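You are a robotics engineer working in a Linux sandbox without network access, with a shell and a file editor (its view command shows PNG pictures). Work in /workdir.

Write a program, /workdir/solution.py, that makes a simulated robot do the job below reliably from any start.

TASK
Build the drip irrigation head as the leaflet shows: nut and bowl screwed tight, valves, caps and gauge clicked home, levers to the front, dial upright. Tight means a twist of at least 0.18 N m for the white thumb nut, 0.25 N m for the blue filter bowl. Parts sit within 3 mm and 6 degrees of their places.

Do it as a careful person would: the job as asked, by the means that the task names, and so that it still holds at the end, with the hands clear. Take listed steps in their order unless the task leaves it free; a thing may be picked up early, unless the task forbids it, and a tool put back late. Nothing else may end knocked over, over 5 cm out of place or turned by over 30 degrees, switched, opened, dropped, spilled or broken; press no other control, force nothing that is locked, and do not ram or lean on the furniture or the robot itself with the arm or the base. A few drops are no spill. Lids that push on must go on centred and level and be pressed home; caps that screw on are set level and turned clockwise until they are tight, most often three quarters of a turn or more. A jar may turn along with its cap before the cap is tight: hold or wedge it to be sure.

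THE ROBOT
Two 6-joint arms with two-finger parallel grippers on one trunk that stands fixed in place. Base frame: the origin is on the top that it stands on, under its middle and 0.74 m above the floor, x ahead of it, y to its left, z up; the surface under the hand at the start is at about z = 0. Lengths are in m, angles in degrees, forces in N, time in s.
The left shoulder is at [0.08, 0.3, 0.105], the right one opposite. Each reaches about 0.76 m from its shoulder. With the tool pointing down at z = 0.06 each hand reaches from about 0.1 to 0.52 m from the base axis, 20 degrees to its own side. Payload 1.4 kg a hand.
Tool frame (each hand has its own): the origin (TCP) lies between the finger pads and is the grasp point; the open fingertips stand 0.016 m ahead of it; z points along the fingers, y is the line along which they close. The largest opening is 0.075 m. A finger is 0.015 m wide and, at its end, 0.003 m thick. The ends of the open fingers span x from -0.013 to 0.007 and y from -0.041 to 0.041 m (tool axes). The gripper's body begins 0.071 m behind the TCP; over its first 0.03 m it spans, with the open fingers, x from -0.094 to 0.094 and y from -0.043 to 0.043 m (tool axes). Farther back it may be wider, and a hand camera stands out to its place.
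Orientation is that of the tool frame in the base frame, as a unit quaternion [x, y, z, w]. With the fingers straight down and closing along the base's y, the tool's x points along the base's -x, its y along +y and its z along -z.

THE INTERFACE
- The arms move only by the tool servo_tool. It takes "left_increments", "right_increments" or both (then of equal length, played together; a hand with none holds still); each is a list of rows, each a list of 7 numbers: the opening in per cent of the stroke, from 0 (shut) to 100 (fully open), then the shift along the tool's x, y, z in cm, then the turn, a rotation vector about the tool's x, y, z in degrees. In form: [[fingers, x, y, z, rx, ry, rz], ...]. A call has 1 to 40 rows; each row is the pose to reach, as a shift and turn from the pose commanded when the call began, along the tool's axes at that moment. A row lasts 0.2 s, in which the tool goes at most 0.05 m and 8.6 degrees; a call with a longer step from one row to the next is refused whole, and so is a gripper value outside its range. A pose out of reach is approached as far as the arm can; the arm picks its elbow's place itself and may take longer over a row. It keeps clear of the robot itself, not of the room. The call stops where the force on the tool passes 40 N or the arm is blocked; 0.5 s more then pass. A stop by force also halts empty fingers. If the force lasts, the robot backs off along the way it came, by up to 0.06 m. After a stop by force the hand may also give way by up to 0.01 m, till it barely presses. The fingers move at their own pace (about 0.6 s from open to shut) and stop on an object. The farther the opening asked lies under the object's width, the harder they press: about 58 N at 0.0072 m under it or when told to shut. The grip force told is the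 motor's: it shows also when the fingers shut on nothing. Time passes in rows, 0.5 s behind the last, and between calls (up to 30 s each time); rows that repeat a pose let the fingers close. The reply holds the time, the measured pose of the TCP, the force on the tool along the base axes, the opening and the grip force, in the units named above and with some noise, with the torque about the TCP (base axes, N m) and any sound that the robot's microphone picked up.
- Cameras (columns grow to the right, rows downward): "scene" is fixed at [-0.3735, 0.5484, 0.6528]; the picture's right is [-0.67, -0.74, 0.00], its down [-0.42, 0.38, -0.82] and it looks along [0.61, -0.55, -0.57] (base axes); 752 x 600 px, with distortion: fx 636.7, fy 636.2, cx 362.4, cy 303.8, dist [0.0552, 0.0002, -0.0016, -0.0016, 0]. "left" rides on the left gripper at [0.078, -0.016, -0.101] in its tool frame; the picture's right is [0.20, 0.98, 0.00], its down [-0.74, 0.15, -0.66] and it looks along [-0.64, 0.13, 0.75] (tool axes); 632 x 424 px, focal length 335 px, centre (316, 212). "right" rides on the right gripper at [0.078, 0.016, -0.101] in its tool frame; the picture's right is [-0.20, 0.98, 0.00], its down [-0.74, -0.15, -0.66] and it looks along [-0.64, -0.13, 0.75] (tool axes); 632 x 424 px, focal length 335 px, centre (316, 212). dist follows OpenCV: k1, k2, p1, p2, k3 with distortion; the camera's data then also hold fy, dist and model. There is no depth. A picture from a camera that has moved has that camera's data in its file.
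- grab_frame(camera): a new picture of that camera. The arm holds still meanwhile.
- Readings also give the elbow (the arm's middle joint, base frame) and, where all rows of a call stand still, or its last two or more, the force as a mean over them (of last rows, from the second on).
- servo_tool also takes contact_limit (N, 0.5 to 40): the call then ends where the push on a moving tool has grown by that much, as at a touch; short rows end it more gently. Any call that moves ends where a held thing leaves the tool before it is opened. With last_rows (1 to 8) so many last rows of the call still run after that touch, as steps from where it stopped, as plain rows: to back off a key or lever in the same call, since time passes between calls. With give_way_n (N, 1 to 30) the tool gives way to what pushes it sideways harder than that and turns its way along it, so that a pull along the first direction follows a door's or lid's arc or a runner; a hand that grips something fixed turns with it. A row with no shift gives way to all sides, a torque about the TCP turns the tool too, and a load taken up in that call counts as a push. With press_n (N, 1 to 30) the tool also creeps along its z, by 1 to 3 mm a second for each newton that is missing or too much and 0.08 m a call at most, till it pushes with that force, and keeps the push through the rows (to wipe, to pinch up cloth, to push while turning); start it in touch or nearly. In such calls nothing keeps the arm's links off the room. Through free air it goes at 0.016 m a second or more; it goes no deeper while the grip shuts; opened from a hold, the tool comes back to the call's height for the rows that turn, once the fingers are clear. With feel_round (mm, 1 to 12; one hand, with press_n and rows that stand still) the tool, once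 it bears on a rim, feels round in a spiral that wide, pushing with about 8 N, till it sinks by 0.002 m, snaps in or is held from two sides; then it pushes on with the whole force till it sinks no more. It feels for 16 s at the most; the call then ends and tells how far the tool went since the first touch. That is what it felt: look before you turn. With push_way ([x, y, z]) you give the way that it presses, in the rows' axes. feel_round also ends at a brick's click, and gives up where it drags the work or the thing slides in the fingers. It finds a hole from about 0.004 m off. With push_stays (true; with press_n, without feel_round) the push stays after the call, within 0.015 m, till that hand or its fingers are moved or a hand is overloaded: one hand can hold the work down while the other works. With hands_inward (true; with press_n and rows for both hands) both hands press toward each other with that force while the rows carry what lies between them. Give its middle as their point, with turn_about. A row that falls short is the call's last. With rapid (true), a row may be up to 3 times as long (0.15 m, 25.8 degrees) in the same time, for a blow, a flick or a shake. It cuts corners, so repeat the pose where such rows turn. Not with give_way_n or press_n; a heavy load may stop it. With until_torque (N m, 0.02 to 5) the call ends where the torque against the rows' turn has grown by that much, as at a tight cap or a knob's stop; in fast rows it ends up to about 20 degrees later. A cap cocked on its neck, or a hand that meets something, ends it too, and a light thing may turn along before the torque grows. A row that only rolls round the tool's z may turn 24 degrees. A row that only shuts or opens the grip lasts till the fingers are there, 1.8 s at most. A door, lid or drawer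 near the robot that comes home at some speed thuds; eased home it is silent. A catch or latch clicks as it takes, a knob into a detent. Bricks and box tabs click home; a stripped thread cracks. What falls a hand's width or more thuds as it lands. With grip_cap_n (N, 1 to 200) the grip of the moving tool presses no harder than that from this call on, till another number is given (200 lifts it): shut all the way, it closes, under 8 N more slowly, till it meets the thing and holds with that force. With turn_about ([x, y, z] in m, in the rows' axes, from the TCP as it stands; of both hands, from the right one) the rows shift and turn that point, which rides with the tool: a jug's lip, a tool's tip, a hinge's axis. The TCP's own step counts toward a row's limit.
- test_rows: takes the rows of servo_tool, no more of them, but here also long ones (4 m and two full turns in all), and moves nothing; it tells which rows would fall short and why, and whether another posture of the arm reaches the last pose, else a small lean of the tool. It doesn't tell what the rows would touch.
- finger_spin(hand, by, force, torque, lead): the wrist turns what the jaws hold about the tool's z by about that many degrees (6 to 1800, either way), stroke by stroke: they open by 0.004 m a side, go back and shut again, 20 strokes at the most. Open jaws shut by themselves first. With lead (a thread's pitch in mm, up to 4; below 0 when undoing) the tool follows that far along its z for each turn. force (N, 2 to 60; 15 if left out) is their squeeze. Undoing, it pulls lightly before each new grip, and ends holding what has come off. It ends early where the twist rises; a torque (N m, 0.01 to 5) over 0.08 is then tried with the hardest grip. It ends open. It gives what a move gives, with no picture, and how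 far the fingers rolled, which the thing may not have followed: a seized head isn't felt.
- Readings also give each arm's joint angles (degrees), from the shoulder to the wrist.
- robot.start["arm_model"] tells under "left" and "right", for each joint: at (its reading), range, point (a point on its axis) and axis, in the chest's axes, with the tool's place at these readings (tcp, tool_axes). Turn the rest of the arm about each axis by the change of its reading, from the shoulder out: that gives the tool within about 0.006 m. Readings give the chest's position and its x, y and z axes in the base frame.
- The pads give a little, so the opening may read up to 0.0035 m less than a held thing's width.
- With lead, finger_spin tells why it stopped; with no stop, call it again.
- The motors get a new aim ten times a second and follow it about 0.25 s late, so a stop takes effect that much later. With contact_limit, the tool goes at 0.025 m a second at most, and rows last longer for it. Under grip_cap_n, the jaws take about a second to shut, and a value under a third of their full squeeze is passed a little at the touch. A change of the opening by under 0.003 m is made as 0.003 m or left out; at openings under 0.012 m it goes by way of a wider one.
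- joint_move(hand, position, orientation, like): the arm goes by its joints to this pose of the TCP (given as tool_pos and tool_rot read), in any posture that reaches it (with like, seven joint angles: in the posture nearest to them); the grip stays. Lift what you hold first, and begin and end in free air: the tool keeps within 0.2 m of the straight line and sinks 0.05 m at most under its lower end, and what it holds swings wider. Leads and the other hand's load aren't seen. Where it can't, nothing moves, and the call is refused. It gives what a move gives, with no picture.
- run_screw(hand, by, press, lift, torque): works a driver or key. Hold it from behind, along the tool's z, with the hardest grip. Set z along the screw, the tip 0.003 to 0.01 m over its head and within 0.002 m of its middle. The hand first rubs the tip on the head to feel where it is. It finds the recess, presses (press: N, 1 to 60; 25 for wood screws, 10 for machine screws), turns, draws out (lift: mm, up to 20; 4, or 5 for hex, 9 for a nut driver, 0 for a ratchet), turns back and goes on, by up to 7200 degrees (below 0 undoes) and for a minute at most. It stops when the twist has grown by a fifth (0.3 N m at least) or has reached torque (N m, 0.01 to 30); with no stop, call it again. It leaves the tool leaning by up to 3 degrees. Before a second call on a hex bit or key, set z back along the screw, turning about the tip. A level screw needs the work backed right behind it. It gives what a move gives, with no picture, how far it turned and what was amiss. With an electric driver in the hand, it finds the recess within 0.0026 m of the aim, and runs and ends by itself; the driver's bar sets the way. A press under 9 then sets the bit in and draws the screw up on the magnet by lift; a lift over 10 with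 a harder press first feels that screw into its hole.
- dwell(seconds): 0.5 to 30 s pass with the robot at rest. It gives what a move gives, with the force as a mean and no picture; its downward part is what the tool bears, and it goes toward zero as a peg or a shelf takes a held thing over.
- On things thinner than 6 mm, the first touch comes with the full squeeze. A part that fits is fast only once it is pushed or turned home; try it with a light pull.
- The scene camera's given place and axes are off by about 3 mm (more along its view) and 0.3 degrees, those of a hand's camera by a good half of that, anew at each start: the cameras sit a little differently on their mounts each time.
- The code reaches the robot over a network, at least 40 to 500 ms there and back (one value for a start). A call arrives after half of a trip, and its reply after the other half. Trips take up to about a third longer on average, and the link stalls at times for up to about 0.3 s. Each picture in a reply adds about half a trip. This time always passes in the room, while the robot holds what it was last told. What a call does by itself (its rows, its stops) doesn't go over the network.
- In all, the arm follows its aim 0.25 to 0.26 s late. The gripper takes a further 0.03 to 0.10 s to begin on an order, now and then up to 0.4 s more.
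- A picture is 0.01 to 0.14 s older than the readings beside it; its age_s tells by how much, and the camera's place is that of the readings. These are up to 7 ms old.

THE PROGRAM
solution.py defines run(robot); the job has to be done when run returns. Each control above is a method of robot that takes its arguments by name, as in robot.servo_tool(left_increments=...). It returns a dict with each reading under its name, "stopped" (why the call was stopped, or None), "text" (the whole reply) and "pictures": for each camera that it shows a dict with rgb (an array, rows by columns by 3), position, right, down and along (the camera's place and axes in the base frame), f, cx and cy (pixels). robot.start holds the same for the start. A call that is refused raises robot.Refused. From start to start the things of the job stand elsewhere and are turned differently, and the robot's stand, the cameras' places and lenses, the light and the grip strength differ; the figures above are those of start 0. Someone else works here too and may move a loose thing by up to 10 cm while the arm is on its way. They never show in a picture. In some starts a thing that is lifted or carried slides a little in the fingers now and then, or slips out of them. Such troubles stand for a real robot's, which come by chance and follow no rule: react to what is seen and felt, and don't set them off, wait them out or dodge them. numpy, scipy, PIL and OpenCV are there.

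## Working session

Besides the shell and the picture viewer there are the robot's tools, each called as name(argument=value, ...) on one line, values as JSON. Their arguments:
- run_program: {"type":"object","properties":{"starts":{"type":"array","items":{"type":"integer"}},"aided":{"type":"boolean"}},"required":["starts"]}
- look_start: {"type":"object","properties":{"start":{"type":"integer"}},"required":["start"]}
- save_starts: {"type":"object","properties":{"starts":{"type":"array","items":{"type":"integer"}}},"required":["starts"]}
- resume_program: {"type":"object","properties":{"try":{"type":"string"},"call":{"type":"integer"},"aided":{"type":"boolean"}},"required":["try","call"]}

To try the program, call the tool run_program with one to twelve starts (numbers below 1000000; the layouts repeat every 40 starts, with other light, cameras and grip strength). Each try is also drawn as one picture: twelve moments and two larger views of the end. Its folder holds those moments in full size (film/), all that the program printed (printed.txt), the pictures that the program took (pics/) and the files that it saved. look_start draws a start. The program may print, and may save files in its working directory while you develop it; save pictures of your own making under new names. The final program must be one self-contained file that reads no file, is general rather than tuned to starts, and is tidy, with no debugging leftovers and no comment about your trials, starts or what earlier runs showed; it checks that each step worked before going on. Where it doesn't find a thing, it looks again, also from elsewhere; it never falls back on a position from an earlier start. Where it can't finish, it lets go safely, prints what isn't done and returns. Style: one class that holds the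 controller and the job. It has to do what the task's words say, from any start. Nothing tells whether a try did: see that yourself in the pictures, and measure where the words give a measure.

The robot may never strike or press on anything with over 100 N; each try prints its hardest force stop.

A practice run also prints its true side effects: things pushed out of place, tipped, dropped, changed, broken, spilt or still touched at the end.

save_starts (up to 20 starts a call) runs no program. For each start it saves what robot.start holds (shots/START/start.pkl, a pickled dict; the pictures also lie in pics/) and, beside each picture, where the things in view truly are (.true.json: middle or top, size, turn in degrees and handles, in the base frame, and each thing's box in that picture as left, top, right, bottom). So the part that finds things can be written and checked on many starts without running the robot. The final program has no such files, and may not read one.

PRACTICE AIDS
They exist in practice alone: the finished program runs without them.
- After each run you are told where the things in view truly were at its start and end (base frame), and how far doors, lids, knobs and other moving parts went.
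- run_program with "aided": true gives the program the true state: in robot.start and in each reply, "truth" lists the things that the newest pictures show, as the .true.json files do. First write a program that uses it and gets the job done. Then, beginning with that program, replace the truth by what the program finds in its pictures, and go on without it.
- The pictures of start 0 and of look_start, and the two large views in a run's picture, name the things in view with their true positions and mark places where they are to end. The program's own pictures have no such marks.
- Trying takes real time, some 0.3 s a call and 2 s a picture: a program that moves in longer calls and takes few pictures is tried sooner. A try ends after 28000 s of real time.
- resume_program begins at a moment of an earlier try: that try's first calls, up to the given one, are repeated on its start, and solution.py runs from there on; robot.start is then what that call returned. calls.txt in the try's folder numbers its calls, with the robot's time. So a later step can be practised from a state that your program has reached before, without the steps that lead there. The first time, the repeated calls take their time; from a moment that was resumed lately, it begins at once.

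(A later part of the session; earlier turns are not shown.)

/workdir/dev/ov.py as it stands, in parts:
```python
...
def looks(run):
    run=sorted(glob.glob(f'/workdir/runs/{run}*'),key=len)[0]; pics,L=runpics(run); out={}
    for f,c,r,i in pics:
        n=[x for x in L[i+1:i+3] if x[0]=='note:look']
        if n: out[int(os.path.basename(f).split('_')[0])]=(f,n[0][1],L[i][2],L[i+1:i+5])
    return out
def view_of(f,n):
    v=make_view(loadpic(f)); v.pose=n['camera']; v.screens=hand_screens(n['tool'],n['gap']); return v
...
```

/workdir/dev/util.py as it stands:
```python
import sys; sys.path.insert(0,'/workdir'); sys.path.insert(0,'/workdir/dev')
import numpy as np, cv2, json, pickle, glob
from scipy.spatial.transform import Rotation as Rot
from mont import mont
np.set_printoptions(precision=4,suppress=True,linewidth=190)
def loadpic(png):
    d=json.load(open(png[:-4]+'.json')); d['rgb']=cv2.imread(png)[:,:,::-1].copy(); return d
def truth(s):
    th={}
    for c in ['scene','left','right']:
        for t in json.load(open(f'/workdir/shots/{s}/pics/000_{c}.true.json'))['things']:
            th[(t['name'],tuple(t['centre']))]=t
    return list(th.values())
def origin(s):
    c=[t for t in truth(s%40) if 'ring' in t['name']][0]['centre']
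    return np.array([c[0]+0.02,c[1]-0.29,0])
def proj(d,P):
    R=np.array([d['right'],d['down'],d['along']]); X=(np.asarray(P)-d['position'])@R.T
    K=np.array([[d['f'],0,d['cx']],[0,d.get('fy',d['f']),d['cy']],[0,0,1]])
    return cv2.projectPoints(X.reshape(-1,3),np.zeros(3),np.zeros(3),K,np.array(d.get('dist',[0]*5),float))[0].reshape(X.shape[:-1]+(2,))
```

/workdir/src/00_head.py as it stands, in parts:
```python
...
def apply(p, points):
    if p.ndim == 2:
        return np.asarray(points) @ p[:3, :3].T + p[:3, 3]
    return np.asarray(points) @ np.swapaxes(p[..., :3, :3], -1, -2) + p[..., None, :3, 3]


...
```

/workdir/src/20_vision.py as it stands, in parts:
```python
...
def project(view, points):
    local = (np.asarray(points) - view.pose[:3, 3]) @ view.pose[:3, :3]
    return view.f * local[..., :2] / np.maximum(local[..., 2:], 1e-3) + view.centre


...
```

run_program(starts=[0,1,3,6,8,9,12,14,21,27,30,35], aided=true)

```text
start 0: the program ran to its end; ended at 183 s after 113 calls; force stops 0; side effects: none; picture: runs/027_start0/film.png
truly, at the start (base frame, m): red sealing ring middle [0.25, 0.32, 0.015], turned -90.0 degrees; orange filter pack middle [0.14, 0.098, 0.007], turned -112.0 degrees; orange filter pack middle [0.636, 0.175, 0.007], turned -106.0 degrees; orange filter pack middle [0.492, 0.23, 0.007], turned -60.0 degrees; white thumb nut middle [0.207, 0.432, 0.008], turned -69.0 degrees; blue filter bowl middle [0.459, 0.331, 0.029], turned -3.0 degrees; small white cap middle [0.422, 0.072, 0.009], turned 136.0 degrees; pressure gauge middle [0.4, -0.015, 0.03], turned -90.0 degrees; red valve middle [0.392, -0.225, 0.042], turned -90.0 degrees; black outlet head middle [0.16, -0.259, 0.016], turned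 -105.0 degrees; blue valve middle [0.392, -0.095, 0.042], turned -90.0 degrees; black outlet head middle [0.162, -0.18, 0.016], turned -120.0 degrees; yellow valve middle [0.392, -0.29, 0.042], turned -90.0 degrees; black outlet head middle [0.212, -0.243, 0.016], turned -97.0 degrees; green valve middle [0.392, -0.16, 0.042], turned -90.0 degrees; black outlet head middle [0.272, -0.29, 0.016], turned -127.0 degrees
truly, at the end (base frame, m): red sealing ring middle [0.27, 0.165, 0.065], turned -86.0 degrees; orange filter pack middle [0.14, 0.098, 0.007], turned -112.0 degrees; orange filter pack middle [0.636, 0.175, 0.007], turned -106.0 degrees; orange filter pack middle [0.492, 0.23, 0.007], turned -60.0 degrees; white thumb nut middle [0.207, 0.432, 0.008], turned -69.0 degrees; blue filter bowl middle [0.459, 0.331, 0.029], turned -3.0 degrees; pressure gauge middle [0.4, -0.015, 0.03], turned -90.0 degrees; red valve middle [0.392, -0.225, 0.042], turned -90.0 degrees; black outlet head middle [0.16, -0.259, 0.016], turned -105.0 degrees; blue valve middle [0.392, -0.095, 0.042], turned -90.0 degrees; black outlet head middle [0.162, -0.18, 0.016], turned -120.0 degrees; yellow valve middle [0.392, -0.29, 0.042], turned -90.0 degrees; black outlet head middle [0.212, -0.243, 0.016], turned -97.0 degrees; green valve middle [0.392, -0.16, 0.042], turned -90.0 degrees; black outlet head middle [0.272, -0.29, 0.016], turned -127.0 degrees; drip manifold middle [0.27, 0.03, 0.07], turned -90.0 degrees

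start 1: the program ran to its end; ended at 218 s after 124 calls; force stops 0; side effects: none; picture: runs/027_start1/film.png
truly, at the start (base frame, m): red sealing ring middle [0.25, 0.32, 0.015], turned -90.0 degrees; orange filter pack middle [0.385, 0.188, 0.007], turned -25.0 degrees; orange filter pack middle [0.502, 0.094, 0.007], turned -14.0 degrees; orange filter pack middle [0.095, 0.136, 0.007], turned -50.0 degrees; orange filter pack middle [0.366, 0.356, 0.007], turned 76.0 degrees; white thumb nut middle [0.253, 0.481, 0.008], turned 150.0 degrees; blue filter bowl middle [0.489, 0.284, 0.029], turned 168.0 degrees; small white cap middle [0.345, 0.03, 0.009], turned -98.0 degrees; pressure gauge middle [0.4, -0.015, 0.03], turned -90.0 degrees; red valve middle [0.392, -0.225, 0.042], turned -90.0 degrees; black outlet head middle [0.192, -0.127, 0.016], turned -78.0 degrees; blue valve middle [0.392, -0.095, 0.042], turned -90.0 degrees; black outlet head middle [0.265, -0.359, 0.013], turned -90.0 degrees; yellow valve middle [0.392, -0.29, 0.042], turned -90.0 degrees; black outlet head middle [0.241, -0.245, 0.016], turned -96.0 degrees; green valve middle [0.392, -0.16, 0.042], turned -90.0 degrees
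truly, at the end (base frame, m): red sealing ring middle [0.27, 0.165, 0.067], turned -77.0 degrees; orange filter pack middle [0.385, 0.188, 0.007], turned -25.0 degrees; orange filter pack middle [0.502, 0.094, 0.007], turned -14.0 degrees; orange filter pack middle [0.095, 0.136, 0.007], turned -50.0 degrees; orange filter pack middle [0.366, 0.356, 0.007], turned 76.0 degrees; white thumb nut middle [0.253, 0.481, 0.008], turned 150.0 degrees; blue filter bowl middle [0.489, 0.284, 0.029], turned 168.0 degrees; small white cap middle [0.345, 0.03, 0.009], turned -98.0 degrees; red valve middle [0.392, -0.225, 0.042], turned -90.0 degrees; black outlet head middle [0.192, -0.127, 0.016], turned -78.0 degrees; blue valve middle [0.392, -0.095, 0.042], turned -90.0 degrees; black outlet head middle [0.265, -0.359, 0.013], turned -90.0 degrees; yellow valve middle [0.392, -0.29, 0.042], turned -90.0 degrees; black outlet head middle [0.241, -0.245, 0.016], turned -96.0 degrees; green valve middle [0.392, -0.16, 0.042], turned -90.0 degrees; black outlet head middle [0.192, -0.267, 0.013], turned -178.0 degrees

start 3: the program ran to its end; ended at 178 s after 113 calls; force stops 0; side effects: none; picture: runs/027_start3/film.png
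truly, at the start (base frame, m): red sealing ring middle [0.25, 0.22, 0.015], turned -90.0 degrees; orange filter pack middle [0.47, -0.167, 0.007], turned 12.0 degrees; orange filter pack middle [0.382, 0.425, 0.007], turned 11.0 degrees; orange filter pack middle [0.407, 0.116, 0.007], turned -127.0 degrees; orange filter pack middle [0.322, 0.313, 0.007], turned 82.0 degrees; white thumb nut middle [0.273, 0.414, 0.008], turned 36.0 degrees; blue filter bowl middle [0.444, 0.249, 0.029], turned 91.0 degrees; small white cap middle [0.453, 0.005, 0.009], turned -41.0 degrees; pressure gauge middle [0.4, -0.115, 0.03], turned -90.0 degrees; red valve middle [0.392, -0.325, 0.042], turned -90.0 degrees; black outlet head middle [0.24, -0.359, 0.016], turned -81.0 degrees; blue valve middle [0.392, -0.195, 0.042], turned -90.0 degrees; black outlet head middle [0.166, -0.398, 0.016], turned -112.0 degrees; yellow valve middle [0.392, -0.39, 0.042], turned -90.0 degrees; black outlet head middle [0.291, -0.327, 0.016], turned -87.0 degrees; green valve middle [0.392, -0.26, 0.042], turned -90.0 degrees
truly, at the end (base frame, m): red sealing ring middle [0.27, 0.065, 0.066], turned -94.0 degrees; orange filter pack middle [0.47, -0.167, 0.007], turned 12.0 degrees; orange filter pack middle [0.382, 0.425, 0.007], turned 11.0 degrees; orange filter pack middle [0.407, 0.116, 0.007], turned -127.0 degrees; small white cap middle [0.453, 0.005, 0.009], turned -41.0 degrees; pressure gauge middle [0.4, -0.115, 0.03], turned -90.0 degrees; red valve middle [0.392, -0.325, 0.042], turned -90.0 degrees; black outlet head middle [0.24, -0.359, 0.016], turned -81.0 degrees; black outlet head middle [0.166, -0.398, 0.016], turned -112.0 degrees; yellow valve middle [0.392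, -0.39, 0.042], turned -90.0 degrees; black outlet head middle [0.291, -0.327, 0.016], turned -87.0 degrees; black outlet head middle [0.302, -0.389, 0.016], turned -109.0 degrees; drip manifold middle [0.27, -0.07, 0.07], turned -90.0 degrees; leaflet middle [0.647, -0.165, 0.133], turned -92.0 degrees

start 6: the program ran to its end; ended at 231 s after 132 calls; force stops 0; side effects: none; picture: runs/027_start6/film.png
truly, at the start (base frame, m): red sealing ring middle [0.25, 0.12, 0.015], turned -90.0 degrees; orange filter pack middle [0.377, 0.014, 0.007], turned -69.0 degrees; orange filter pack middle [0.154, 0.129, 0.007], turned 3.0 degrees; orange filter pack middle [0.338, 0.163, 0.007], turned -157.0 degrees; white thumb nut middle [0.348, 0.265, 0.008], turned -77.0 degrees; blue filter bowl middle [0.466, 0.156, 0.029], turned 139.0 degrees; small white cap middle [0.365, -0.125, 0.009], turned -93.0 degrees; pressure gauge middle [0.4, -0.215, 0.03], turned -90.0 degrees; red valve middle [0.392, -0.425, 0.042], turned -90.0 degrees; black outlet head middle [0.174, -0.309, 0.016], turned -84.0 degrees; blue valve middle [0.392, -0.295, 0.042], turned -90.0 degrees; black outlet head middle [0.117, -0.461, 0.013], turned -176.0 degrees; yellow valve middle [0.392, -0.49, 0.042], turned -90.0 degrees; black outlet head middle [0.295, -0.428, 0.016], turned -62.0 degrees; green valve middle [0.392, -0.36, 0.042], turned -90.0 degrees; black outlet head middle [0.216, -0.467, 0.013], turned 74.0 degrees
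truly, at the end (base frame, m): red sealing ring middle [0.268, -0.031, 0.067], turned -89.0 degrees; orange filter pack middle [0.377, 0.014, 0.007], turned -69.0 degrees; orange filter pack middle [0.51, -0.034, 0.007], turned -39.0 degrees; orange filter pack middle [0.154, 0.129, 0.007], turned 3.0 degrees; white thumb nut middle [0.348, 0.265, 0.008], turned -77.0 degrees; small white cap middle [0.365, -0.125, 0.009], turned -93.0 degrees; pressure gauge middle [0.4, -0.215, 0.03], turned -90.0 degrees; red valve middle [0.392, -0.425, 0.042], turned -90.0 degrees; black outlet head middle [0.174, -0.309, 0.016], turned -84.0 degrees; blue valve middle [0.392, -0.295, 0.042], turned -90.0 degrees; black outlet head middle [0.117, -0.461, 0.013], turned -176.0 degrees; yellow valve middle [0.392, -0.49, 0.042], turned -90.0 degrees; black outlet head middle [0.295, -0.428, 0.016], turned -62.0 degrees; green valve middle [0.392, -0.36, 0.042], turned -90.0 degrees; black outlet head middle [0.216, -0.467, 0.013], turned 74.0 degrees; drip manifold middle [0.27, -0.17, 0.07], turned -90.0 degrees

start 8: the program ran to its end; ended at 190 s after 121 calls; force stops 0; side effects: none; picture: runs/027_start8/film.png
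truly, at the start (base frame, m): red sealing ring middle [0.25, 0.22, 0.015], turned -90.0 degrees; orange filter pack middle [0.466, -0.183, 0.007], turned 168.0 degrees; orange filter pack middle [0.497, 0.245, 0.007], turned 120.0 degrees; orange filter pack middle [0.577, 0.145, 0.007], turned -53.0 degrees; orange filter pack middle [0.165, 0.12, 0.007], turned -152.0 degrees; white thumb nut middle [0.354, 0.262, 0.008], turned -68.0 degrees; blue filter bowl middle [0.389, 0.159, 0.056], turned -86.0 degrees; pressure gauge middle [0.4, -0.115, 0.03], turned -90.0 degrees; red valve middle [0.392, -0.325, 0.042], turned -90.0 degrees; black outlet head middle [0.27, -0.331, 0.016], turned -53.0 degrees; blue valve middle [0.392, -0.195, 0.042], turned -90.0 degrees; black outlet head middle [0.167, -0.43, 0.016], turned -59.0 degrees; yellow valve middle [0.392, -0.39, 0.042], turned -90.0 degrees; black outlet head middle [0.324, -0.331, 0.013], turned 12.0 degrees; green valve middle [0.392, -0.26, 0.042], turned -90.0 degrees; black outlet head middle [0.258, -0.44, 0.016], turned -74.0 degrees
truly, at the end (base frame, m): red sealing ring middle [0.27, 0.066, 0.067], turned -167.0 degrees; orange filter pack middle [0.466, -0.183, 0.007], turned 168.0 degrees; orange filter pack middle [0.577, 0.145, 0.007], turned -53.0 degrees; orange filter pack middle [0.165, 0.12, 0.007], turned -152.0 degrees; white thumb nut middle [0.354, 0.262, 0.008], turned -68.0 degrees; blue filter bowl middle [0.389, 0.159, 0.056], turned -86.0 degrees; small white cap middle [0.357, -0.021, 0.009], turned 80.0 degrees; pressure gauge middle [0.4, -0.115, 0.03], turned -90.0 degrees; red valve middle [0.392, -0.325, 0.042], turned -90.0 degrees; black outlet head middle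 [0.27, -0.331, 0.016], turned -53.0 degrees; blue valve middle [0.392, -0.195, 0.042], turned -90.0 degrees; black outlet head middle [0.167, -0.43, 0.016], turned -59.0 degrees; yellow valve middle [0.392, -0.39, 0.042], turned -90.0 degrees; black outlet head middle [0.324, -0.331, 0.013], turned 12.0 degrees; green valve middle [0.392, -0.26, 0.042], turned -90.0 degrees; black outlet head middle [0.258, -0.44, 0.016], turned -74.0 degrees

start 9: the program ran to its end; ended at 209 s after 122 calls; force stops 0; side effects: none; picture: runs/027_start9/film.png
truly, at the start (base frame, m): red sealing ring middle [0.25, 0.12, 0.015], turned -90.0 degrees; orange filter pack middle [0.354, 0.228, 0.007], turned -15.0 degrees; orange filter pack middle [0.183, -0.096, 0.007], turned 2.0 degrees; orange filter pack middle [0.51, 0.162, 0.007], turned -63.0 degrees; white thumb nut middle [0.352, 0.129, 0.008], turned 157.0 degrees; blue filter bowl middle [0.459, 0.024, 0.056], turned -71.0 degrees; small white cap middle [0.364, -0.014, 0.009], turned 111.0 degrees; pressure gauge middle [0.4, -0.215, 0.03], turned -90.0 degrees; red valve middle [0.392, -0.425, 0.042], turned -90.0 degrees; black outlet head middle [0.126, -0.442, 0.013], turned 31.0 degrees; blue valve middle [0.392, -0.295, 0.042], turned -90.0 degrees; black outlet head middle [0.205, -0.469, 0.016], turned -66.0 degrees; yellow valve middle [0.392, -0.49, 0.042], turned -90.0 degrees; black outlet head middle [0.188, -0.361, 0.016], turned -83.0 degrees; green valve middle [0.392, -0.36, 0.042], turned -90.0 degrees; black outlet head middle [0.26, -0.536, 0.016], turned -71.0 degrees
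truly, at the end (base frame, m): red sealing ring middle [0.27, -0.035, 0.066], turned -123.0 degrees; orange filter pack middle [0.354, 0.228, 0.007], turned -15.0 degrees; orange filter pack middle [0.183, -0.096, 0.007], turned 2.0 degrees; orange filter pack middle [0.261, 0.277, 0.007], turned -44.0 degrees; orange filter pack middle [0.51, 0.162, 0.007], turned -63.0 degrees; white thumb nut middle [0.352, 0.129, 0.008], turned 157.0 degrees; blue filter bowl middle [0.459, 0.024, 0.056], turned -71.0 degrees; small white cap middle [0.364, -0.014, 0.009], turned 111.0 degrees; pressure gauge middle [0.4, -0.215, 0.03], turned -90.0 degrees; red valve middle [0.392, -0.425, 0.042], turned -90.0 degrees; black outlet head middle [0.126, -0.442, 0.013], turned 31.0 degrees; blue valve middle [0.392, -0.295, 0.042], turned -90.0 degrees; black outlet head middle [0.205, -0.469, 0.016], turned -66.0 degrees; yellow valve middle [0.392, -0.49, 0.042], turned -90.0 degrees; black outlet head middle [0.188, -0.361, 0.016], turned -83.0 degrees; green valve middle [0.392, -0.36, 0.042], turned -90.0 degrees

start 12: the program ran to its end; ended at 194 s after 117 calls; force stops 0; side effects: none; picture: runs/027_start12/film.png
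truly, at the start (base frame, m): red sealing ring middle [0.25, 0.42, 0.015], turned -90.0 degrees; orange filter pack middle [0.178, 0.114, 0.007], turned -100.0 degrees; orange filter pack middle [0.47, 0.217, 0.007], turned 150.0 degrees; orange filter pack middle [0.165, 0.245, 0.007], turned 21.0 degrees; orange filter pack middle [0.168, 0.371, 0.007], turned 110.0 degrees; blue filter bowl middle [0.366, 0.445, 0.056], turned -51.0 degrees; small white cap middle [0.368, 0.211, 0.009], turned 106.0 degrees; pressure gauge middle [0.4, 0.085, 0.03], turned -90.0 degrees; red valve middle [0.392, -0.125, 0.042], turned -90.0 degrees; black outlet head middle [0.156, -0.137, 0.013], turned -46.0 degrees; blue valve middle [0.392, 0.005, 0.042], turned -90.0 degrees; black outlet head middle [0.166, -0.216, 0.016], turned -103.0 degrees; yellow valve middle [0.392, -0.19, 0.042], turned -90.0 degrees; black outlet head middle [0.25, -0.18, 0.016], turned -114.0 degrees; green valve middle [0.392, -0.06, 0.042], turned -90.0 degrees; black outlet head middle [0.303, -0.148, 0.016], turned -121.0 degrees
truly, at the end (base frame, m): red sealing ring middle [0.27, 0.265, 0.066], turned -107.0 degrees; orange filter pack middle [0.178, 0.114, 0.007], turned -100.0 degrees; orange filter pack middle [0.47, 0.217, 0.007], turned 150.0 degrees; orange filter pack middle [0.165, 0.245, 0.007], turned 21.0 degrees; orange filter pack middle [0.168, 0.371, 0.007], turned 110.0 degrees; white thumb nut middle [0.283, 0.515, 0.008], turned 35.0 degrees; blue filter bowl middle [0.366, 0.445, 0.056], turned -51.0 degrees; small white cap middle [0.368, 0.211, 0.009], turned 106.0 degrees; pressure gauge middle [0.4, 0.085, 0.03], turned -90.0 degrees; red valve middle [0.392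, -0.125, 0.042], turned -90.0 degrees; black outlet head middle [0.156, -0.137, 0.013], turned -46.0 degrees; blue valve middle [0.392, 0.005, 0.042], turned -90.0 degrees; yellow valve middle [0.392, -0.19, 0.042], turned -90.0 degrees; black outlet head middle [0.25, -0.18, 0.016], turned -114.0 degrees; green valve middle [0.392, -0.06, 0.042], turned -90.0 degrees; black outlet head middle [0.303, -0.148, 0.016], turned -121.0 degrees

start 14: the program ran to its end; ended at 84 s after 42 calls; force stops 0; side effects: none; picture: runs/027_start14/film.png
truly, at the start (base frame, m): red sealing ring middle [0.25, 0.02, 0.015], turned -90.0 degrees; orange filter pack middle [0.548, 0.045, 0.007], turned -171.0 degrees; orange filter pack middle [0.518, 0.121, 0.007], turned -38.0 degrees; orange filter pack middle [0.412, -0.12, 0.007], turned 8.0 degrees; orange filter pack middle [0.47, -0.307, 0.007], turned -108.0 degrees; white thumb nut middle [0.402, 0.099, 0.008], turned 59.0 degrees; blue filter bowl middle [0.41, 0.003, 0.056], turned -106.0 degrees; pressure gauge middle [0.4, -0.315, 0.03], turned -90.0 degrees; red valve middle [0.392, -0.525, 0.042], turned -90.0 degrees; black outlet head middle [0.134, -0.509, 0.016], turned -70.0 degrees; blue valve middle [0.392, -0.395, 0.042], turned -90.0 degrees; black outlet head middle [0.14, -0.592, 0.013], turned -132.0 degrees; yellow valve middle [0.392, -0.59, 0.042], turned -90.0 degrees; black outlet head middle [0.342, -0.553, 0.016], turned -95.0 degrees; green valve middle [0.392, -0.46, 0.042], turned -90.0 degrees; black outlet head middle [0.331, -0.642, 0.016], turned -56.0 degrees
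truly, at the end (base frame, m): red sealing ring middle [0.253, 0.015, 0.02], turned -93.0 degrees; orange filter pack middle [0.548, 0.045, 0.007], turned -171.0 degrees; orange filter pack middle [0.518, 0.121, 0.007], turned -38.0 degrees; orange filter pack middle [0.412, -0.12, 0.007], turned 8.0 degrees; orange filter pack middle [0.47, -0.307, 0.007], turned -108.0 degrees; white thumb nut middle [0.402, 0.099, 0.008], turned 59.0 degrees; blue filter bowl middle [0.302, -0.013, 0.03], turned -74.0 degrees; small white cap middle [0.356, -0.177, 0.009], turned -90.0 degrees; pressure gauge middle [0.4, -0.315, 0.03], turned -90.0 degrees; red valve middle [0.392, -0.525, 0.042], turned -90.0 degrees; black outlet head middle [0.134, -0.509, 0.016], turned -70.0 degrees; blue valve middle [0.392, -0.395, 0.042], turned -90.0 degrees; black outlet head middle [0.14, -0.592, 0.013], turned -132.0 degrees; yellow valve middle [0.392, -0.59, 0.042], turned -90.0 degrees; black outlet head middle [0.342, -0.553, 0.016], turned -95.0 degrees; green valve middle [0.392, -0.46, 0.042], turned -90.0 degrees

start 21: the program ran to its end; ended at 201 s after 111 calls; force stops 0; side effects: none; picture: runs/027_start21/film.png
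truly, at the start (base frame, m): red sealing ring middle [0.25, 0.32, 0.015], turned -90.0 degrees; orange filter pack middle [0.476, 0.129, 0.007], turned 104.0 degrees; orange filter pack middle [0.154, 0.015, 0.007], turned 176.0 degrees; orange filter pack middle [0.397, 0.292, 0.007], turned -29.0 degrees; orange filter pack middle [0.385, 0.481, 0.007], turned 22.0 degrees; blue filter bowl middle [0.56, 0.166, 0.056], turned -63.0 degrees; small white cap middle [0.442, 0.046, 0.009], turned -122.0 degrees; pressure gauge middle [0.4, -0.015, 0.03], turned -90.0 degrees; red valve middle [0.392, -0.225, 0.042], turned -90.0 degrees; black outlet head middle [0.147, -0.162, 0.013], turned 6.0 degrees; blue valve middle [0.392, -0.095, 0.042], turned -90.0 degrees; black outlet head middle [0.17, -0.254, 0.016], turned -121.0 degrees; yellow valve middle [0.392, -0.29, 0.042], turned -90.0 degrees; black outlet head middle [0.301, -0.278, 0.016], turned -70.0 degrees; green valve middle [0.392, -0.16, 0.042], turned -90.0 degrees; black outlet head middle [0.224, -0.24, 0.013], turned 176.0 degrees
truly, at the end (base frame, m): red sealing ring middle [0.269, 0.165, 0.053], turned -90.0 degrees; orange filter pack middle [0.476, 0.129, 0.007], turned 104.0 degrees; orange filter pack middle [0.154, 0.015, 0.007], turned 176.0 degrees; orange filter pack middle [0.397, 0.292, 0.007], turned -29.0 degrees; orange filter pack middle [0.385, 0.481, 0.007], turned 22.0 degrees; white thumb nut middle [0.243, 0.453, 0.008], turned -78.0 degrees; blue filter bowl middle [0.56, 0.166, 0.056], turned -63.0 degrees; small white cap middle [0.442, 0.046, 0.009], turned -122.0 degrees; pressure gauge middle [0.4, -0.015, 0.03], turned -90.0 degrees; red valve middle [0.392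, -0.225, 0.042], turned -90.0 degrees; black outlet head middle [0.147, -0.162, 0.013], turned 6.0 degrees; blue valve middle [0.392, -0.095, 0.042], turned -90.0 degrees; black outlet head middle [0.17, -0.254, 0.016], turned -121.0 degrees; yellow valve middle [0.392, -0.29, 0.042], turned -90.0 degrees; black outlet head middle [0.301, -0.278, 0.016], turned -70.0 degrees; green valve middle [0.392, -0.16, 0.042], turned -90.0 degrees

start 27: the program ran to its end; ended at 179 s after 111 calls; force stops 0; side effects: none; picture: runs/027_start27/film.png
truly, at the start (base frame, m): red sealing ring middle [0.25, 0.32, 0.015], turned -90.0 degrees; orange filter pack middle [0.498, -0.054, 0.007], turned 46.0 degrees; orange filter pack middle [0.346, 0.505, 0.007], turned -150.0 degrees; orange filter pack middle [0.197, 0.429, 0.007], turned 113.0 degrees; orange filter pack middle [0.583, 0.396, 0.007], turned 33.0 degrees; white thumb nut middle [0.342, 0.372, 0.008], turned -55.0 degrees; blue filter bowl middle [0.451, 0.306, 0.029], turned -22.0 degrees; small white cap middle [0.402, 0.175, 0.009], turned -109.0 degrees; pressure gauge middle [0.384, 0.062, 0.022], turned -143.0 degrees; red valve middle [0.392, -0.225, 0.042], turned -90.0 degrees; black outlet head middle [0.166, -0.14, 0.016], turned -85.0 degrees; blue valve middle [0.392, -0.095, 0.042], turned -90.0 degrees; black outlet head middle [0.112, -0.184, 0.016], turned -70.0 degrees; yellow valve middle [0.392, -0.29, 0.042], turned -90.0 degrees; green valve middle [0.345, -0.157, 0.01], turned -84.0 degrees; black outlet head middle [0.226, -0.315, 0.016], turned -68.0 degrees
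truly, at the end (base frame, m): red sealing ring middle [0.272, 0.159, 0.068], turned -107.0 degrees; orange filter pack middle [0.498, -0.054, 0.007], turned 46.0 degrees; orange filter pack middle [0.346, 0.505, 0.007], turned -150.0 degrees; orange filter pack middle [0.197, 0.429, 0.007], turned 113.0 degrees; orange filter pack middle [0.583, 0.396, 0.007], turned 33.0 degrees; white thumb nut middle [0.342, 0.372, 0.008], turned -55.0 degrees; blue filter bowl middle [0.451, 0.306, 0.029], turned -22.0 degrees; small white cap middle [0.402, 0.175, 0.009], turned -109.0 degrees; pressure gauge middle [0.384, 0.062, 0.022], turned -143.0 degrees; red valve middle [0.392, -0.225, 0.042], turned -90.0 degrees; black outlet head middle [0.166, -0.14, 0.016], turned -85.0 degrees; blue valve middle [0.392, -0.095, 0.042], turned -90.0 degrees; black outlet head middle [0.112, -0.184, 0.016], turned -70.0 degrees; yellow valve middle [0.392, -0.29, 0.042], turned -90.0 degrees; black outlet head middle [0.28, -0.247, 0.016], turned -117.0 degrees; green valve middle [0.344, -0.156, 0.01], turned -80.0 degrees

start 30: the program ran to its end; ended at 193 s after 112 calls; force stops 0; side effects: none; picture: runs/027_start30/film.png
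truly, at the start (base frame, m): red sealing ring middle [0.2, 0.47, 0.015], turned -90.0 degrees; orange filter pack middle [0.487, 0.461, 0.007], turned 165.0 degrees; orange filter pack middle [0.055, 0.147, 0.007], turned 114.0 degrees; orange filter pack middle [0.45, 0.333, 0.007], turned -14.0 degrees; white thumb nut middle [0.326, 0.672, 0.008], turned -64.0 degrees; blue filter bowl middle [0.343, 0.462, 0.029], turned -26.0 degrees; small white cap middle [0.306, 0.311, 0.009], turned -110.0 degrees; pressure gauge middle [0.35, 0.135, 0.03], turned -90.0 degrees; red valve middle [0.342, -0.075, 0.042], turned -90.0 degrees; black outlet head middle [0.129, -0.015, 0.016], turned -110.0 degrees; blue valve middle [0.342, 0.055, 0.042], turned -90.0 degrees; black outlet head middle [0.169, -0.171, 0.016], turned -77.0 degrees; yellow valve middle [0.342, -0.14, 0.042], turned -90.0 degrees; black outlet head middle [0.218, -0.117, 0.016], turned -100.0 degrees; green valve middle [0.342, -0.01, 0.042], turned -90.0 degrees; black outlet head middle [0.175, -0.096, 0.016], turned -90.0 degrees
truly, at the end (base frame, m): red sealing ring middle [0.22, 0.315, 0.067], turned -77.0 degrees; orange filter pack middle [0.487, 0.461, 0.007], turned 165.0 degrees; orange filter pack middle [0.055, 0.147, 0.007], turned 114.0 degrees; orange filter pack middle [0.45, 0.333, 0.007], turned -14.0 degrees; white thumb nut middle [0.326, 0.672, 0.008], turned -64.0 degrees; blue filter bowl middle [0.343, 0.462, 0.029], turned -26.0 degrees; small white cap middle [0.306, 0.311, 0.009], turned -110.0 degrees; pressure gauge middle [0.35, 0.135, 0.03], turned -90.0 degrees; red valve middle [0.342, -0.075, 0.042], turned -90.0 degrees; black outlet head middle [0.129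, -0.015, 0.016], turned -110.0 degrees; blue valve middle [0.342, 0.055, 0.042], turned -90.0 degrees; yellow valve middle [0.342, -0.14, 0.042], turned -90.0 degrees; black outlet head middle [0.218, -0.117, 0.016], turned -100.0 degrees; green valve middle [0.342, -0.01, 0.042], turned -90.0 degrees; black outlet head middle [0.175, -0.096, 0.016], turned -90.0 degrees; drip manifold middle [0.22, 0.18, 0.07], turned -90.0 degrees

start 35: the program ran to its end; ended at 169 s after 110 calls; force stops 0; side effects: none; picture: runs/027_start35/film.png
truly, at the start (base frame, m): red sealing ring middle [0.25, 0.22, 0.015], turned -90.0 degrees; orange filter pack middle [0.474, -0.214, 0.007], turned -60.0 degrees; orange filter pack middle [0.231, 0.32, 0.007], turned -102.0 degrees; orange filter pack middle [0.164, 0.172, 0.007], turned 151.0 degrees; orange filter pack middle [0.492, -0.09, 0.007], turned -47.0 degrees; blue filter bowl middle [0.45, 0.153, 0.029], turned -62.0 degrees; small white cap middle [0.439, 0.002, 0.009], turned -179.0 degrees; pressure gauge middle [0.429, -0.074, 0.017], turned 112.0 degrees; red valve middle [0.392, -0.325, 0.042], turned -90.0 degrees; black outlet head middle [0.164, -0.379, 0.016], turned -108.0 degrees; blue valve middle [0.392, -0.195, 0.042], turned -90.0 degrees; black outlet head middle [0.252, -0.402, 0.016], turned -64.0 degrees; yellow valve middle [0.392, -0.39, 0.042], turned -90.0 degrees; black outlet head middle [0.296, -0.351, 0.016], turned -79.0 degrees; green valve middle [0.392, -0.26, 0.042], turned -90.0 degrees; black outlet head middle [0.389, -0.467, 0.013], turned -65.0 degrees
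truly, at the end (base frame, m): red sealing ring middle [0.274, 0.076, 0.067], turned -59.0 degrees; orange filter pack middle [0.231, 0.32, 0.007], turned -102.0 degrees; orange filter pack middle [0.164, 0.172, 0.007], turned 151.0 degrees; orange filter pack middle [0.492, -0.09, 0.007], turned -47.0 degrees; white thumb nut middle [0.346, 0.231, 0.008], turned -41.0 degrees; blue filter bowl middle [0.45, 0.153, 0.029], turned -62.0 degrees; small white cap middle [0.439, 0.002, 0.009], turned -179.0 degrees; pressure gauge middle [0.429, -0.074, 0.017], turned 112.0 degrees; red valve middle [0.392, -0.325, 0.042], turned -90.0 degrees; black outlet head middle [0.164, -0.379, 0.016], turned -108.0 degrees; blue valve middle [0.392, -0.195, 0.042], turned -90.0 degrees; black outlet head middle [0.252, -0.402, 0.016], turned -64.0 degrees; yellow valve middle [0.392, -0.39, 0.042], turned -90.0 degrees; black outlet head middle [0.296, -0.351, 0.016], turned -79.0 degrees; green valve middle [0.392, -0.26, 0.042], turned -90.0 degrees; black outlet head middle [0.389, -0.467, 0.013], turned -65.0 degrees
```

```bash
cd /workdir; for s in 0 1 3 6 8 9 12 14 21 27 30 35; do echo "-- $s"; grep -E "END|DROPPED|miscent|POKED|CRASH|Trouble" runs/027_start$s/dbg.txt | sed 's/est low.*F/F/' | cut -c1-120; done; grep -A14 "poke spin" runs/027_start0/dbg.txt | cut -c1-150 | sed 's/est low.*F/F/'; tail -5 runs/027_start14/dbg.txt
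```

```text
-- 0
   END V1 F 2 4 5 T low -1.8 out 1.4 zc 72.0 tilt 3
   END V2 F 4 7 2 T low -2.3 out 2.2 zc 72.0 tilt 7
   END V3 F 2 6 7 T low -2.0 out 3.6 zc 73.0 tilt 6
   END V4 F 5 7 9 T low -1.9 out 3.6 zc 72.0 tilt 6
   miscentred F -1 -2 2 T low -1.1 out 4.1 zc 74.0 tilt 8
   DROPPED F -3 2 -2 T low -1.3 out 2.8 zc 67.0 tilt 30
   POKED F 1 5 -3 T low -2.0 out -0.0 zc 65.0 tilt 14
-- 1
   END V2 F 0 0 7 T low -2.1 out -0.0 zc 72.0 tilt 2
   END V3 F -0 1 7 T low -2.1 out 2.8 zc 72.0 tilt 4
   END V4 F 3 6 9 T low -1.4 out 2.1 zc 73.0 tilt 4
   END V1 F 6 8 3 T low -0.7 out 2.8 zc 72.0 tilt 6
   DROPPED F -1 1 -2 T low -1.2 out 4.9 zc 68.0 tilt 32
   POKED F -0 3 -3 T low -2.0 out -0.0 zc 67.0 tilt 12
-- 3
   END V4 F -2 6 2 T low -0.4 out -0.5 zc 72.0 tilt 1
   END V1 F 2 2 4 T low -1.7 out -0.9 zc 72.0 tilt 2
   END V2 F 2 2 4 T low -1.2 out -0.0 zc 72.0 tilt 1
   END V3 F 2 -2 3 T low -1.2 out -0.0 zc 72.0 tilt 1
   miscentred F 0 -3 1 T low -0.5 out 5.3 zc 74.0 tilt 3
   DROPPED F 0 -0 -2 T low -0.0 out 4.0 zc 67.0 tilt 30
   POKED F 1 -6 2 T low -1.1 out -0.0 zc 66.0 tilt 13
-- 6
   END V3 F 2 2 5 T low -0.7 out -0.0 zc 73.0 tilt 2
   END V4 F -2 8 1 T low 0.3 out -0.3 zc 73.0 tilt 2
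   END V1 F 2 3 5 T low -0.4 out 1.0 zc 72.0 tilt 3
   END V2 F -2 7 1 T low -0.7 out -0.0 zc 72.0 tilt 1
   miscentred F 1 -6 2 T low -1.2 out 2.2 zc 72.0 tilt 4
   DROPPED F -1 -0 -3 T low -1.8 out 3.4 zc 68.0 tilt 28
   POKED F 2 -4 2 T low -1.6 out 4.4 zc 67.0 tilt 30
-- 8
   END V1 F 3 4 6 T low -0.7 out 0.9 zc 72.0 tilt 2
   END V2 F -1 7 0 T low -1.6 out 1.4 zc 73.0 tilt 1
   END V3 F 1 2 6 T low -1.6 out 1.4 zc 73.0 tilt 1
   END V4 F 0 5 3 T low -2.1 out 0.5 zc 72.0 tilt 1
   DROPPED F -0 -1 -3 T low -2.4 out 1.9 zc 68.0 tilt 23
   POKED F -2 5 -3 T low -2.0 out 0.5 zc 67.0 tilt 13
-- 9
   END V2 F 0 0 5 T low -0.1 out -0.9 zc 72.0 tilt 1
   END V3 F 2 -3 3 T low 0.0 out 1.4 zc 72.0 tilt 3
   END V4 F -0 5 6 T low 0.4 out -0.0 zc 72.0 tilt 3
   END V1 F 0 6 2 T low 0.9 out 0.9 zc 72.0 tilt 3
   miscentred F 2 -4 2 T low -1.6 out 4.6 zc 75.0 tilt 5
   DROPPED F -1 -1 -3 T low -1.3 out 3.2 zc 68.0 tilt 30
   POKED F -1 -3 -0 T low 0.3 out -0.0 zc 66.0 tilt 11
-- 12
   END V1 F 3 2 5 T low -2.3 out -0.3 zc 72.0 tilt 1
   END V2 F -2 1 7 T low -2.6 out 0.7 zc 73.0 tilt 3
   END V3 F 5 5 9 T low -0.9 out 2.2 zc 72.0 tilt 6
   END V4 F 5 9 10 T low -1.4 out 4.1 zc 73.0 tilt 6
   miscentred F 0 -3 2 T low -0.0 out 2.5 zc 77.0 tilt 9
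   DROPPED F -2 1 -2 T low -0.5 out 1.2 zc 67.0 tilt 22
   POKED F -1 4 -2 T low -1.2 out 0.0 zc 66.0 tilt 12
-- 14
CRASH Traceback (most recent call last):
    raise Trouble("the %s is not where it was seen" % seat.kind.name)
<run_path>.Trouble: the ring is not where it was seen
-- 21
   END V2 F -1 5 1 T low -3.8 out 2.8 zc 72.0 tilt 6
   END V3 F 6 10 3 T low -3.1 out 3.5 zc 72.0 tilt 7
   END V4 F 4 6 9 T low -3.1 out 3.5 zc 73.0 tilt 5
   END V1 F 6 8 4 T low -1.7 out 3.5 zc 73.0 tilt 6
   miscentred F 1 -3 2 T low -4.6 out 6.4 zc 74.0 tilt 6
   DROPPED F -1 -0 -2 T low -5.0 out 5.7 zc 68.0 tilt 33
   POKED F 0 1 -3 T low -3.5 out 0.7 zc 53.0 tilt 0
-- 27
   END V4 F -1 2 7 T low -3.0 out -0.7 zc 73.0 tilt 2
   END V1 F 3 2 7 T low -0.8 out 1.4 zc 72.0 tilt 3
   END V2 F 2 6 5 T low -2.2 out 2.8 zc 72.0 tilt 6
   END V3 F 6 4 10 T low -1.6 out 3.5 zc 73.0 tilt 6
   miscentred F 1 -3 2 T low -1.6 out 3.5 zc 73.0 tilt 6
   DROPPED F -0 -1 -2 T low -1.4 out 3.5 zc 68.0 tilt 31
   POKED F -0 3 -2 T low -4.9 out -5.7 zc 68.0 tilt 33
-- 30
   END V3 F 4 2 3 T low -2.1 out -1.0 zc 72.0 tilt 1
   END V4 F -1 2 10 T low -2.4 out 0.0 zc 72.0 tilt 2
   END V1 F 2 3 8 T low -1.6 out 1.2 zc 72.0 tilt 3
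   END V2 F 2 7 -0 T low -2.9 out 1.9 zc 72.0 tilt 6
   miscentred F 1 -2 2 T low -3.3 out 2.9 zc 77.0 tilt 8
   DROPPED F -2 -0 -3 T low -3.0 out 2.9 zc 68.0 tilt 29
   POKED F -2 2 -2 T low -2.2 out 0.0 zc 67.0 tilt 11
-- 35
   END V4 F -1 6 3 T low -0.4 out 0.0 zc 72.0 tilt 2
   END V1 F 2 3 6 T low 0.1 out 0.9 zc 72.0 tilt 2
   END V2 F -1 6 1 T low -0.3 out 2.2 zc 72.0 tilt 5
   END V3 F 1 7 1 T low 0.7 out 4.0 zc 73.0 tilt 4
   DROPPED F -1 -0 -2 T low 1.2 out 4.8 zc 68.0 tilt 32
   POKED F 1 -3 0 T low 8.6 out 7.5 zc 67.0 tilt 35
poke spin 0 [18.95 10.   10.18  1.28  1.45 -7.49 -7.58]
   ('poke', 23, 84, np.float64(84.5)) F 0 0 2 T low -1.3 out 2.8 zc 67.0 tilt 28
   ('poke', 24, 79, np.float64(80.7)) F 0 1 3 T low -1.7 out 1.4 zc 67.0 tilt 21
   ('poke', 25, 75, np.float64(76.7)) F -1 -0 2 T low -2.0 out -0.0 zc 66.0 tilt 16
   ('poke', 28, 74, np.float64(74.4)) F -1 4 -1 T low -2.0 out -0.0 zc 66.0 tilt 15
   ('poke', 31, 73, np.float64(72.9)) F 2 5 -2 T low -2.0 out -0.0 zc 66.0 tilt 14
   ('poke', 34, 72, np.float64(71.7)) F 2 4 -1 T low -2.0 out -0.0 zc 66.0 tilt 14
   ('poke', 34, 68, np.float64(70.5)) F -0 -0 2 T low -2.0 out -0.0 zc 66.0 tilt 14
   POKED F 1 5 -3 T low -2.0 out -0.0 zc 65.0 tilt 14
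                                                       ~~~~~~~~~~~^^^^^^^^^^^
  File "solution.py", line 1794, in reach_for
    raise Trouble("the %s is not where it was seen" % seat.kind.name)
<run_path>.Trouble: the ring is not where it was seen
```

```bash
cd /workdir/dev; cat lib.py | head -60; cat ov.py; ls ../runs/027_start0/pics | tail -8
```

```text
import sys,glob,os
sys.path.insert(0,'/workdir/dev')
from util import *
_src=''.join(open(_f).read() for _f in sorted(glob.glob('/workdir/src/[0-8]*.py')))
_all='/tmp/all_%d.py'%(hash(_src)%7 if 0 else 0); open(_all,'w').write(_src)
exec(compile(_src,_all,'exec'))
def draw(view,edges,match=None,scale=2,img=None,col=None):
    im=img if img is not None else cv2.resize(np.clip(view.image*1.15,0,255).astype(np.uint8)[:,:,::-1],None,fx=scale,fy=scale,interpolation=cv2.INTER_CUBIC)
    px=(project(view,edges.points)+0.5)*scale-0.5
    for k,p in enumerate(px):
        c=col or ((0,255,0) if match is None or match[k]>0.4 else (0,0,255))
        cv2.circle(im,(int(round(p[0]*16)),int(round(p[1]*16))),12,c,-1,cv2.LINE_AA,4)
    return im
def runlog(run):
    """yields (kind, kw, reply, png files) """
    L=pickle.load(open(run+'/log.pkl','rb'))
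    return L
def runpics(run):
    """list of (png, camera, last readings, index in log)"""
    L=runlog(run); files=sorted(glob.glob(run+'/pics/*.png'))
    files=[f for f in files if not os.path.basename(f).startswith('000_')]
    out=[];k=0;last=None
    for i,(n,kw,r) in enumerate(L):
        if 't' in r: last=r
        if n=='grab_frame':
            if k<len(files): out.append((files[k],kw['camera'],last,i))
            k+=1
    return out,L
"""ov.py out cols scale RUN:pic[,pic..] ... : pictures with the model edges drawn (o) or plain"""
from lib import *
KN={k.name:k for k in KINDS}
def looks(run):
    run=sorted(glob.glob(f'/workdir/runs/{run}*'),key=len)[0]; pics,L=runpics(run); out={}
    for f,c,r,i in pics:
        n=[x for x in L[i+1:i+3] if x[0]=='note:look']
        if n: out[int(os.path.basename(f).split('_')[0])]=(f,n[0][1],L[i][2],L[i+1:i+5])
    return out
def view_of(f,n):
    v=make_view(loadpic(f)); v.pose=n['camera']; v.screens=hand_screens(n['tool'],n['gap']); return v
if __name__=='__main__':
    out,cols,scale=sys.argv[1],int(sys.argv[2]),float(sys.argv[3]); ims=[]
    for a in sys.argv[4:]:
        run,ps=a.split(':'); Ls=looks(run)
        for p in ps.split(','):
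            f,n,_,after=Ls[int(p.rstrip('o'))]; v=view_of(f,n)
            im=cv2.resize(np.clip(v.image*1.15,0,255).astype(np.uint8)[:,:,::-1],None,fx=scale,fy=scale,interpolation=cv2.INTER_CUBIC)
            if p.endswith('o'):
                S=joined(placed(FIXTURES,n['bench']),*[placed(KN[k].shape,P) for k,P,_ in n['parts'] if P is not None])
                if n.get('load'):
                    P=[x[1]['pose'] for x in after if x[0]=='note:load']; S=joined(S,placed(KN[n['load'][0]].shape,P[0] if P else n['tool']@n['load'][1]))
                im=draw(v,expected_edges(v,S),None,scale,im)
            cv2.putText(im,run+':'+p,(4,14),0,0.5,(0,255,255),1); ims.append(im)
    while len(ims)%cols: ims.append(0*ims[0])
    cv2.imwrite(out,np.vstack([np.hstack(ims[k:k+cols]) for k in range(0,len(ims),cols)]))
108_left.json
108_left.png
123_left.json
123_left.png
126_left.json
126_left.png
138_left.json
138_left.png
```

```bash
cd /workdir/dev; cat > /tmp/r1.py <<'E'
import sys; sys.path.insert(0,'/workdir/dev')
from ov import *
ims=[]
for s in (0,3,8,12,27,30):
    Ls=looks('027_start%d'%s); ks=sorted(Ls)
    for k in (ks[-3],ks[-1]):
        f,n,rep,_=Ls[k]; v=view_of(f,n)
        c=project(v,apply(n['bench'],[0,0.135,0.066])).astype(int)
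        im=np.clip(v.image*1.25,0,255).astype(np.uint8)[:,:,::-1]
        im=cv2.copyMakeBorder(im,100,100,100,100,0)[c[1]:c[1]+200,c[0]:c[0]+200]
        im=cv2.resize(im,None,fx=1.6,fy=1.6,interpolation=cv2.INTER_CUBIC); cv2.putText(im,'%d:%d'%(s,k),(4,14),0,0.5,(0,255,255),1); ims.append(im)
cv2.imwrite('/tmp/o.png',np.vstack([np.hstack(ims[k:k+4]) for k in range(0,12,4)]))
E
OMP_NUM_THREADS=1 python3 /tmp/r1.py
```

```text
(no output)
```

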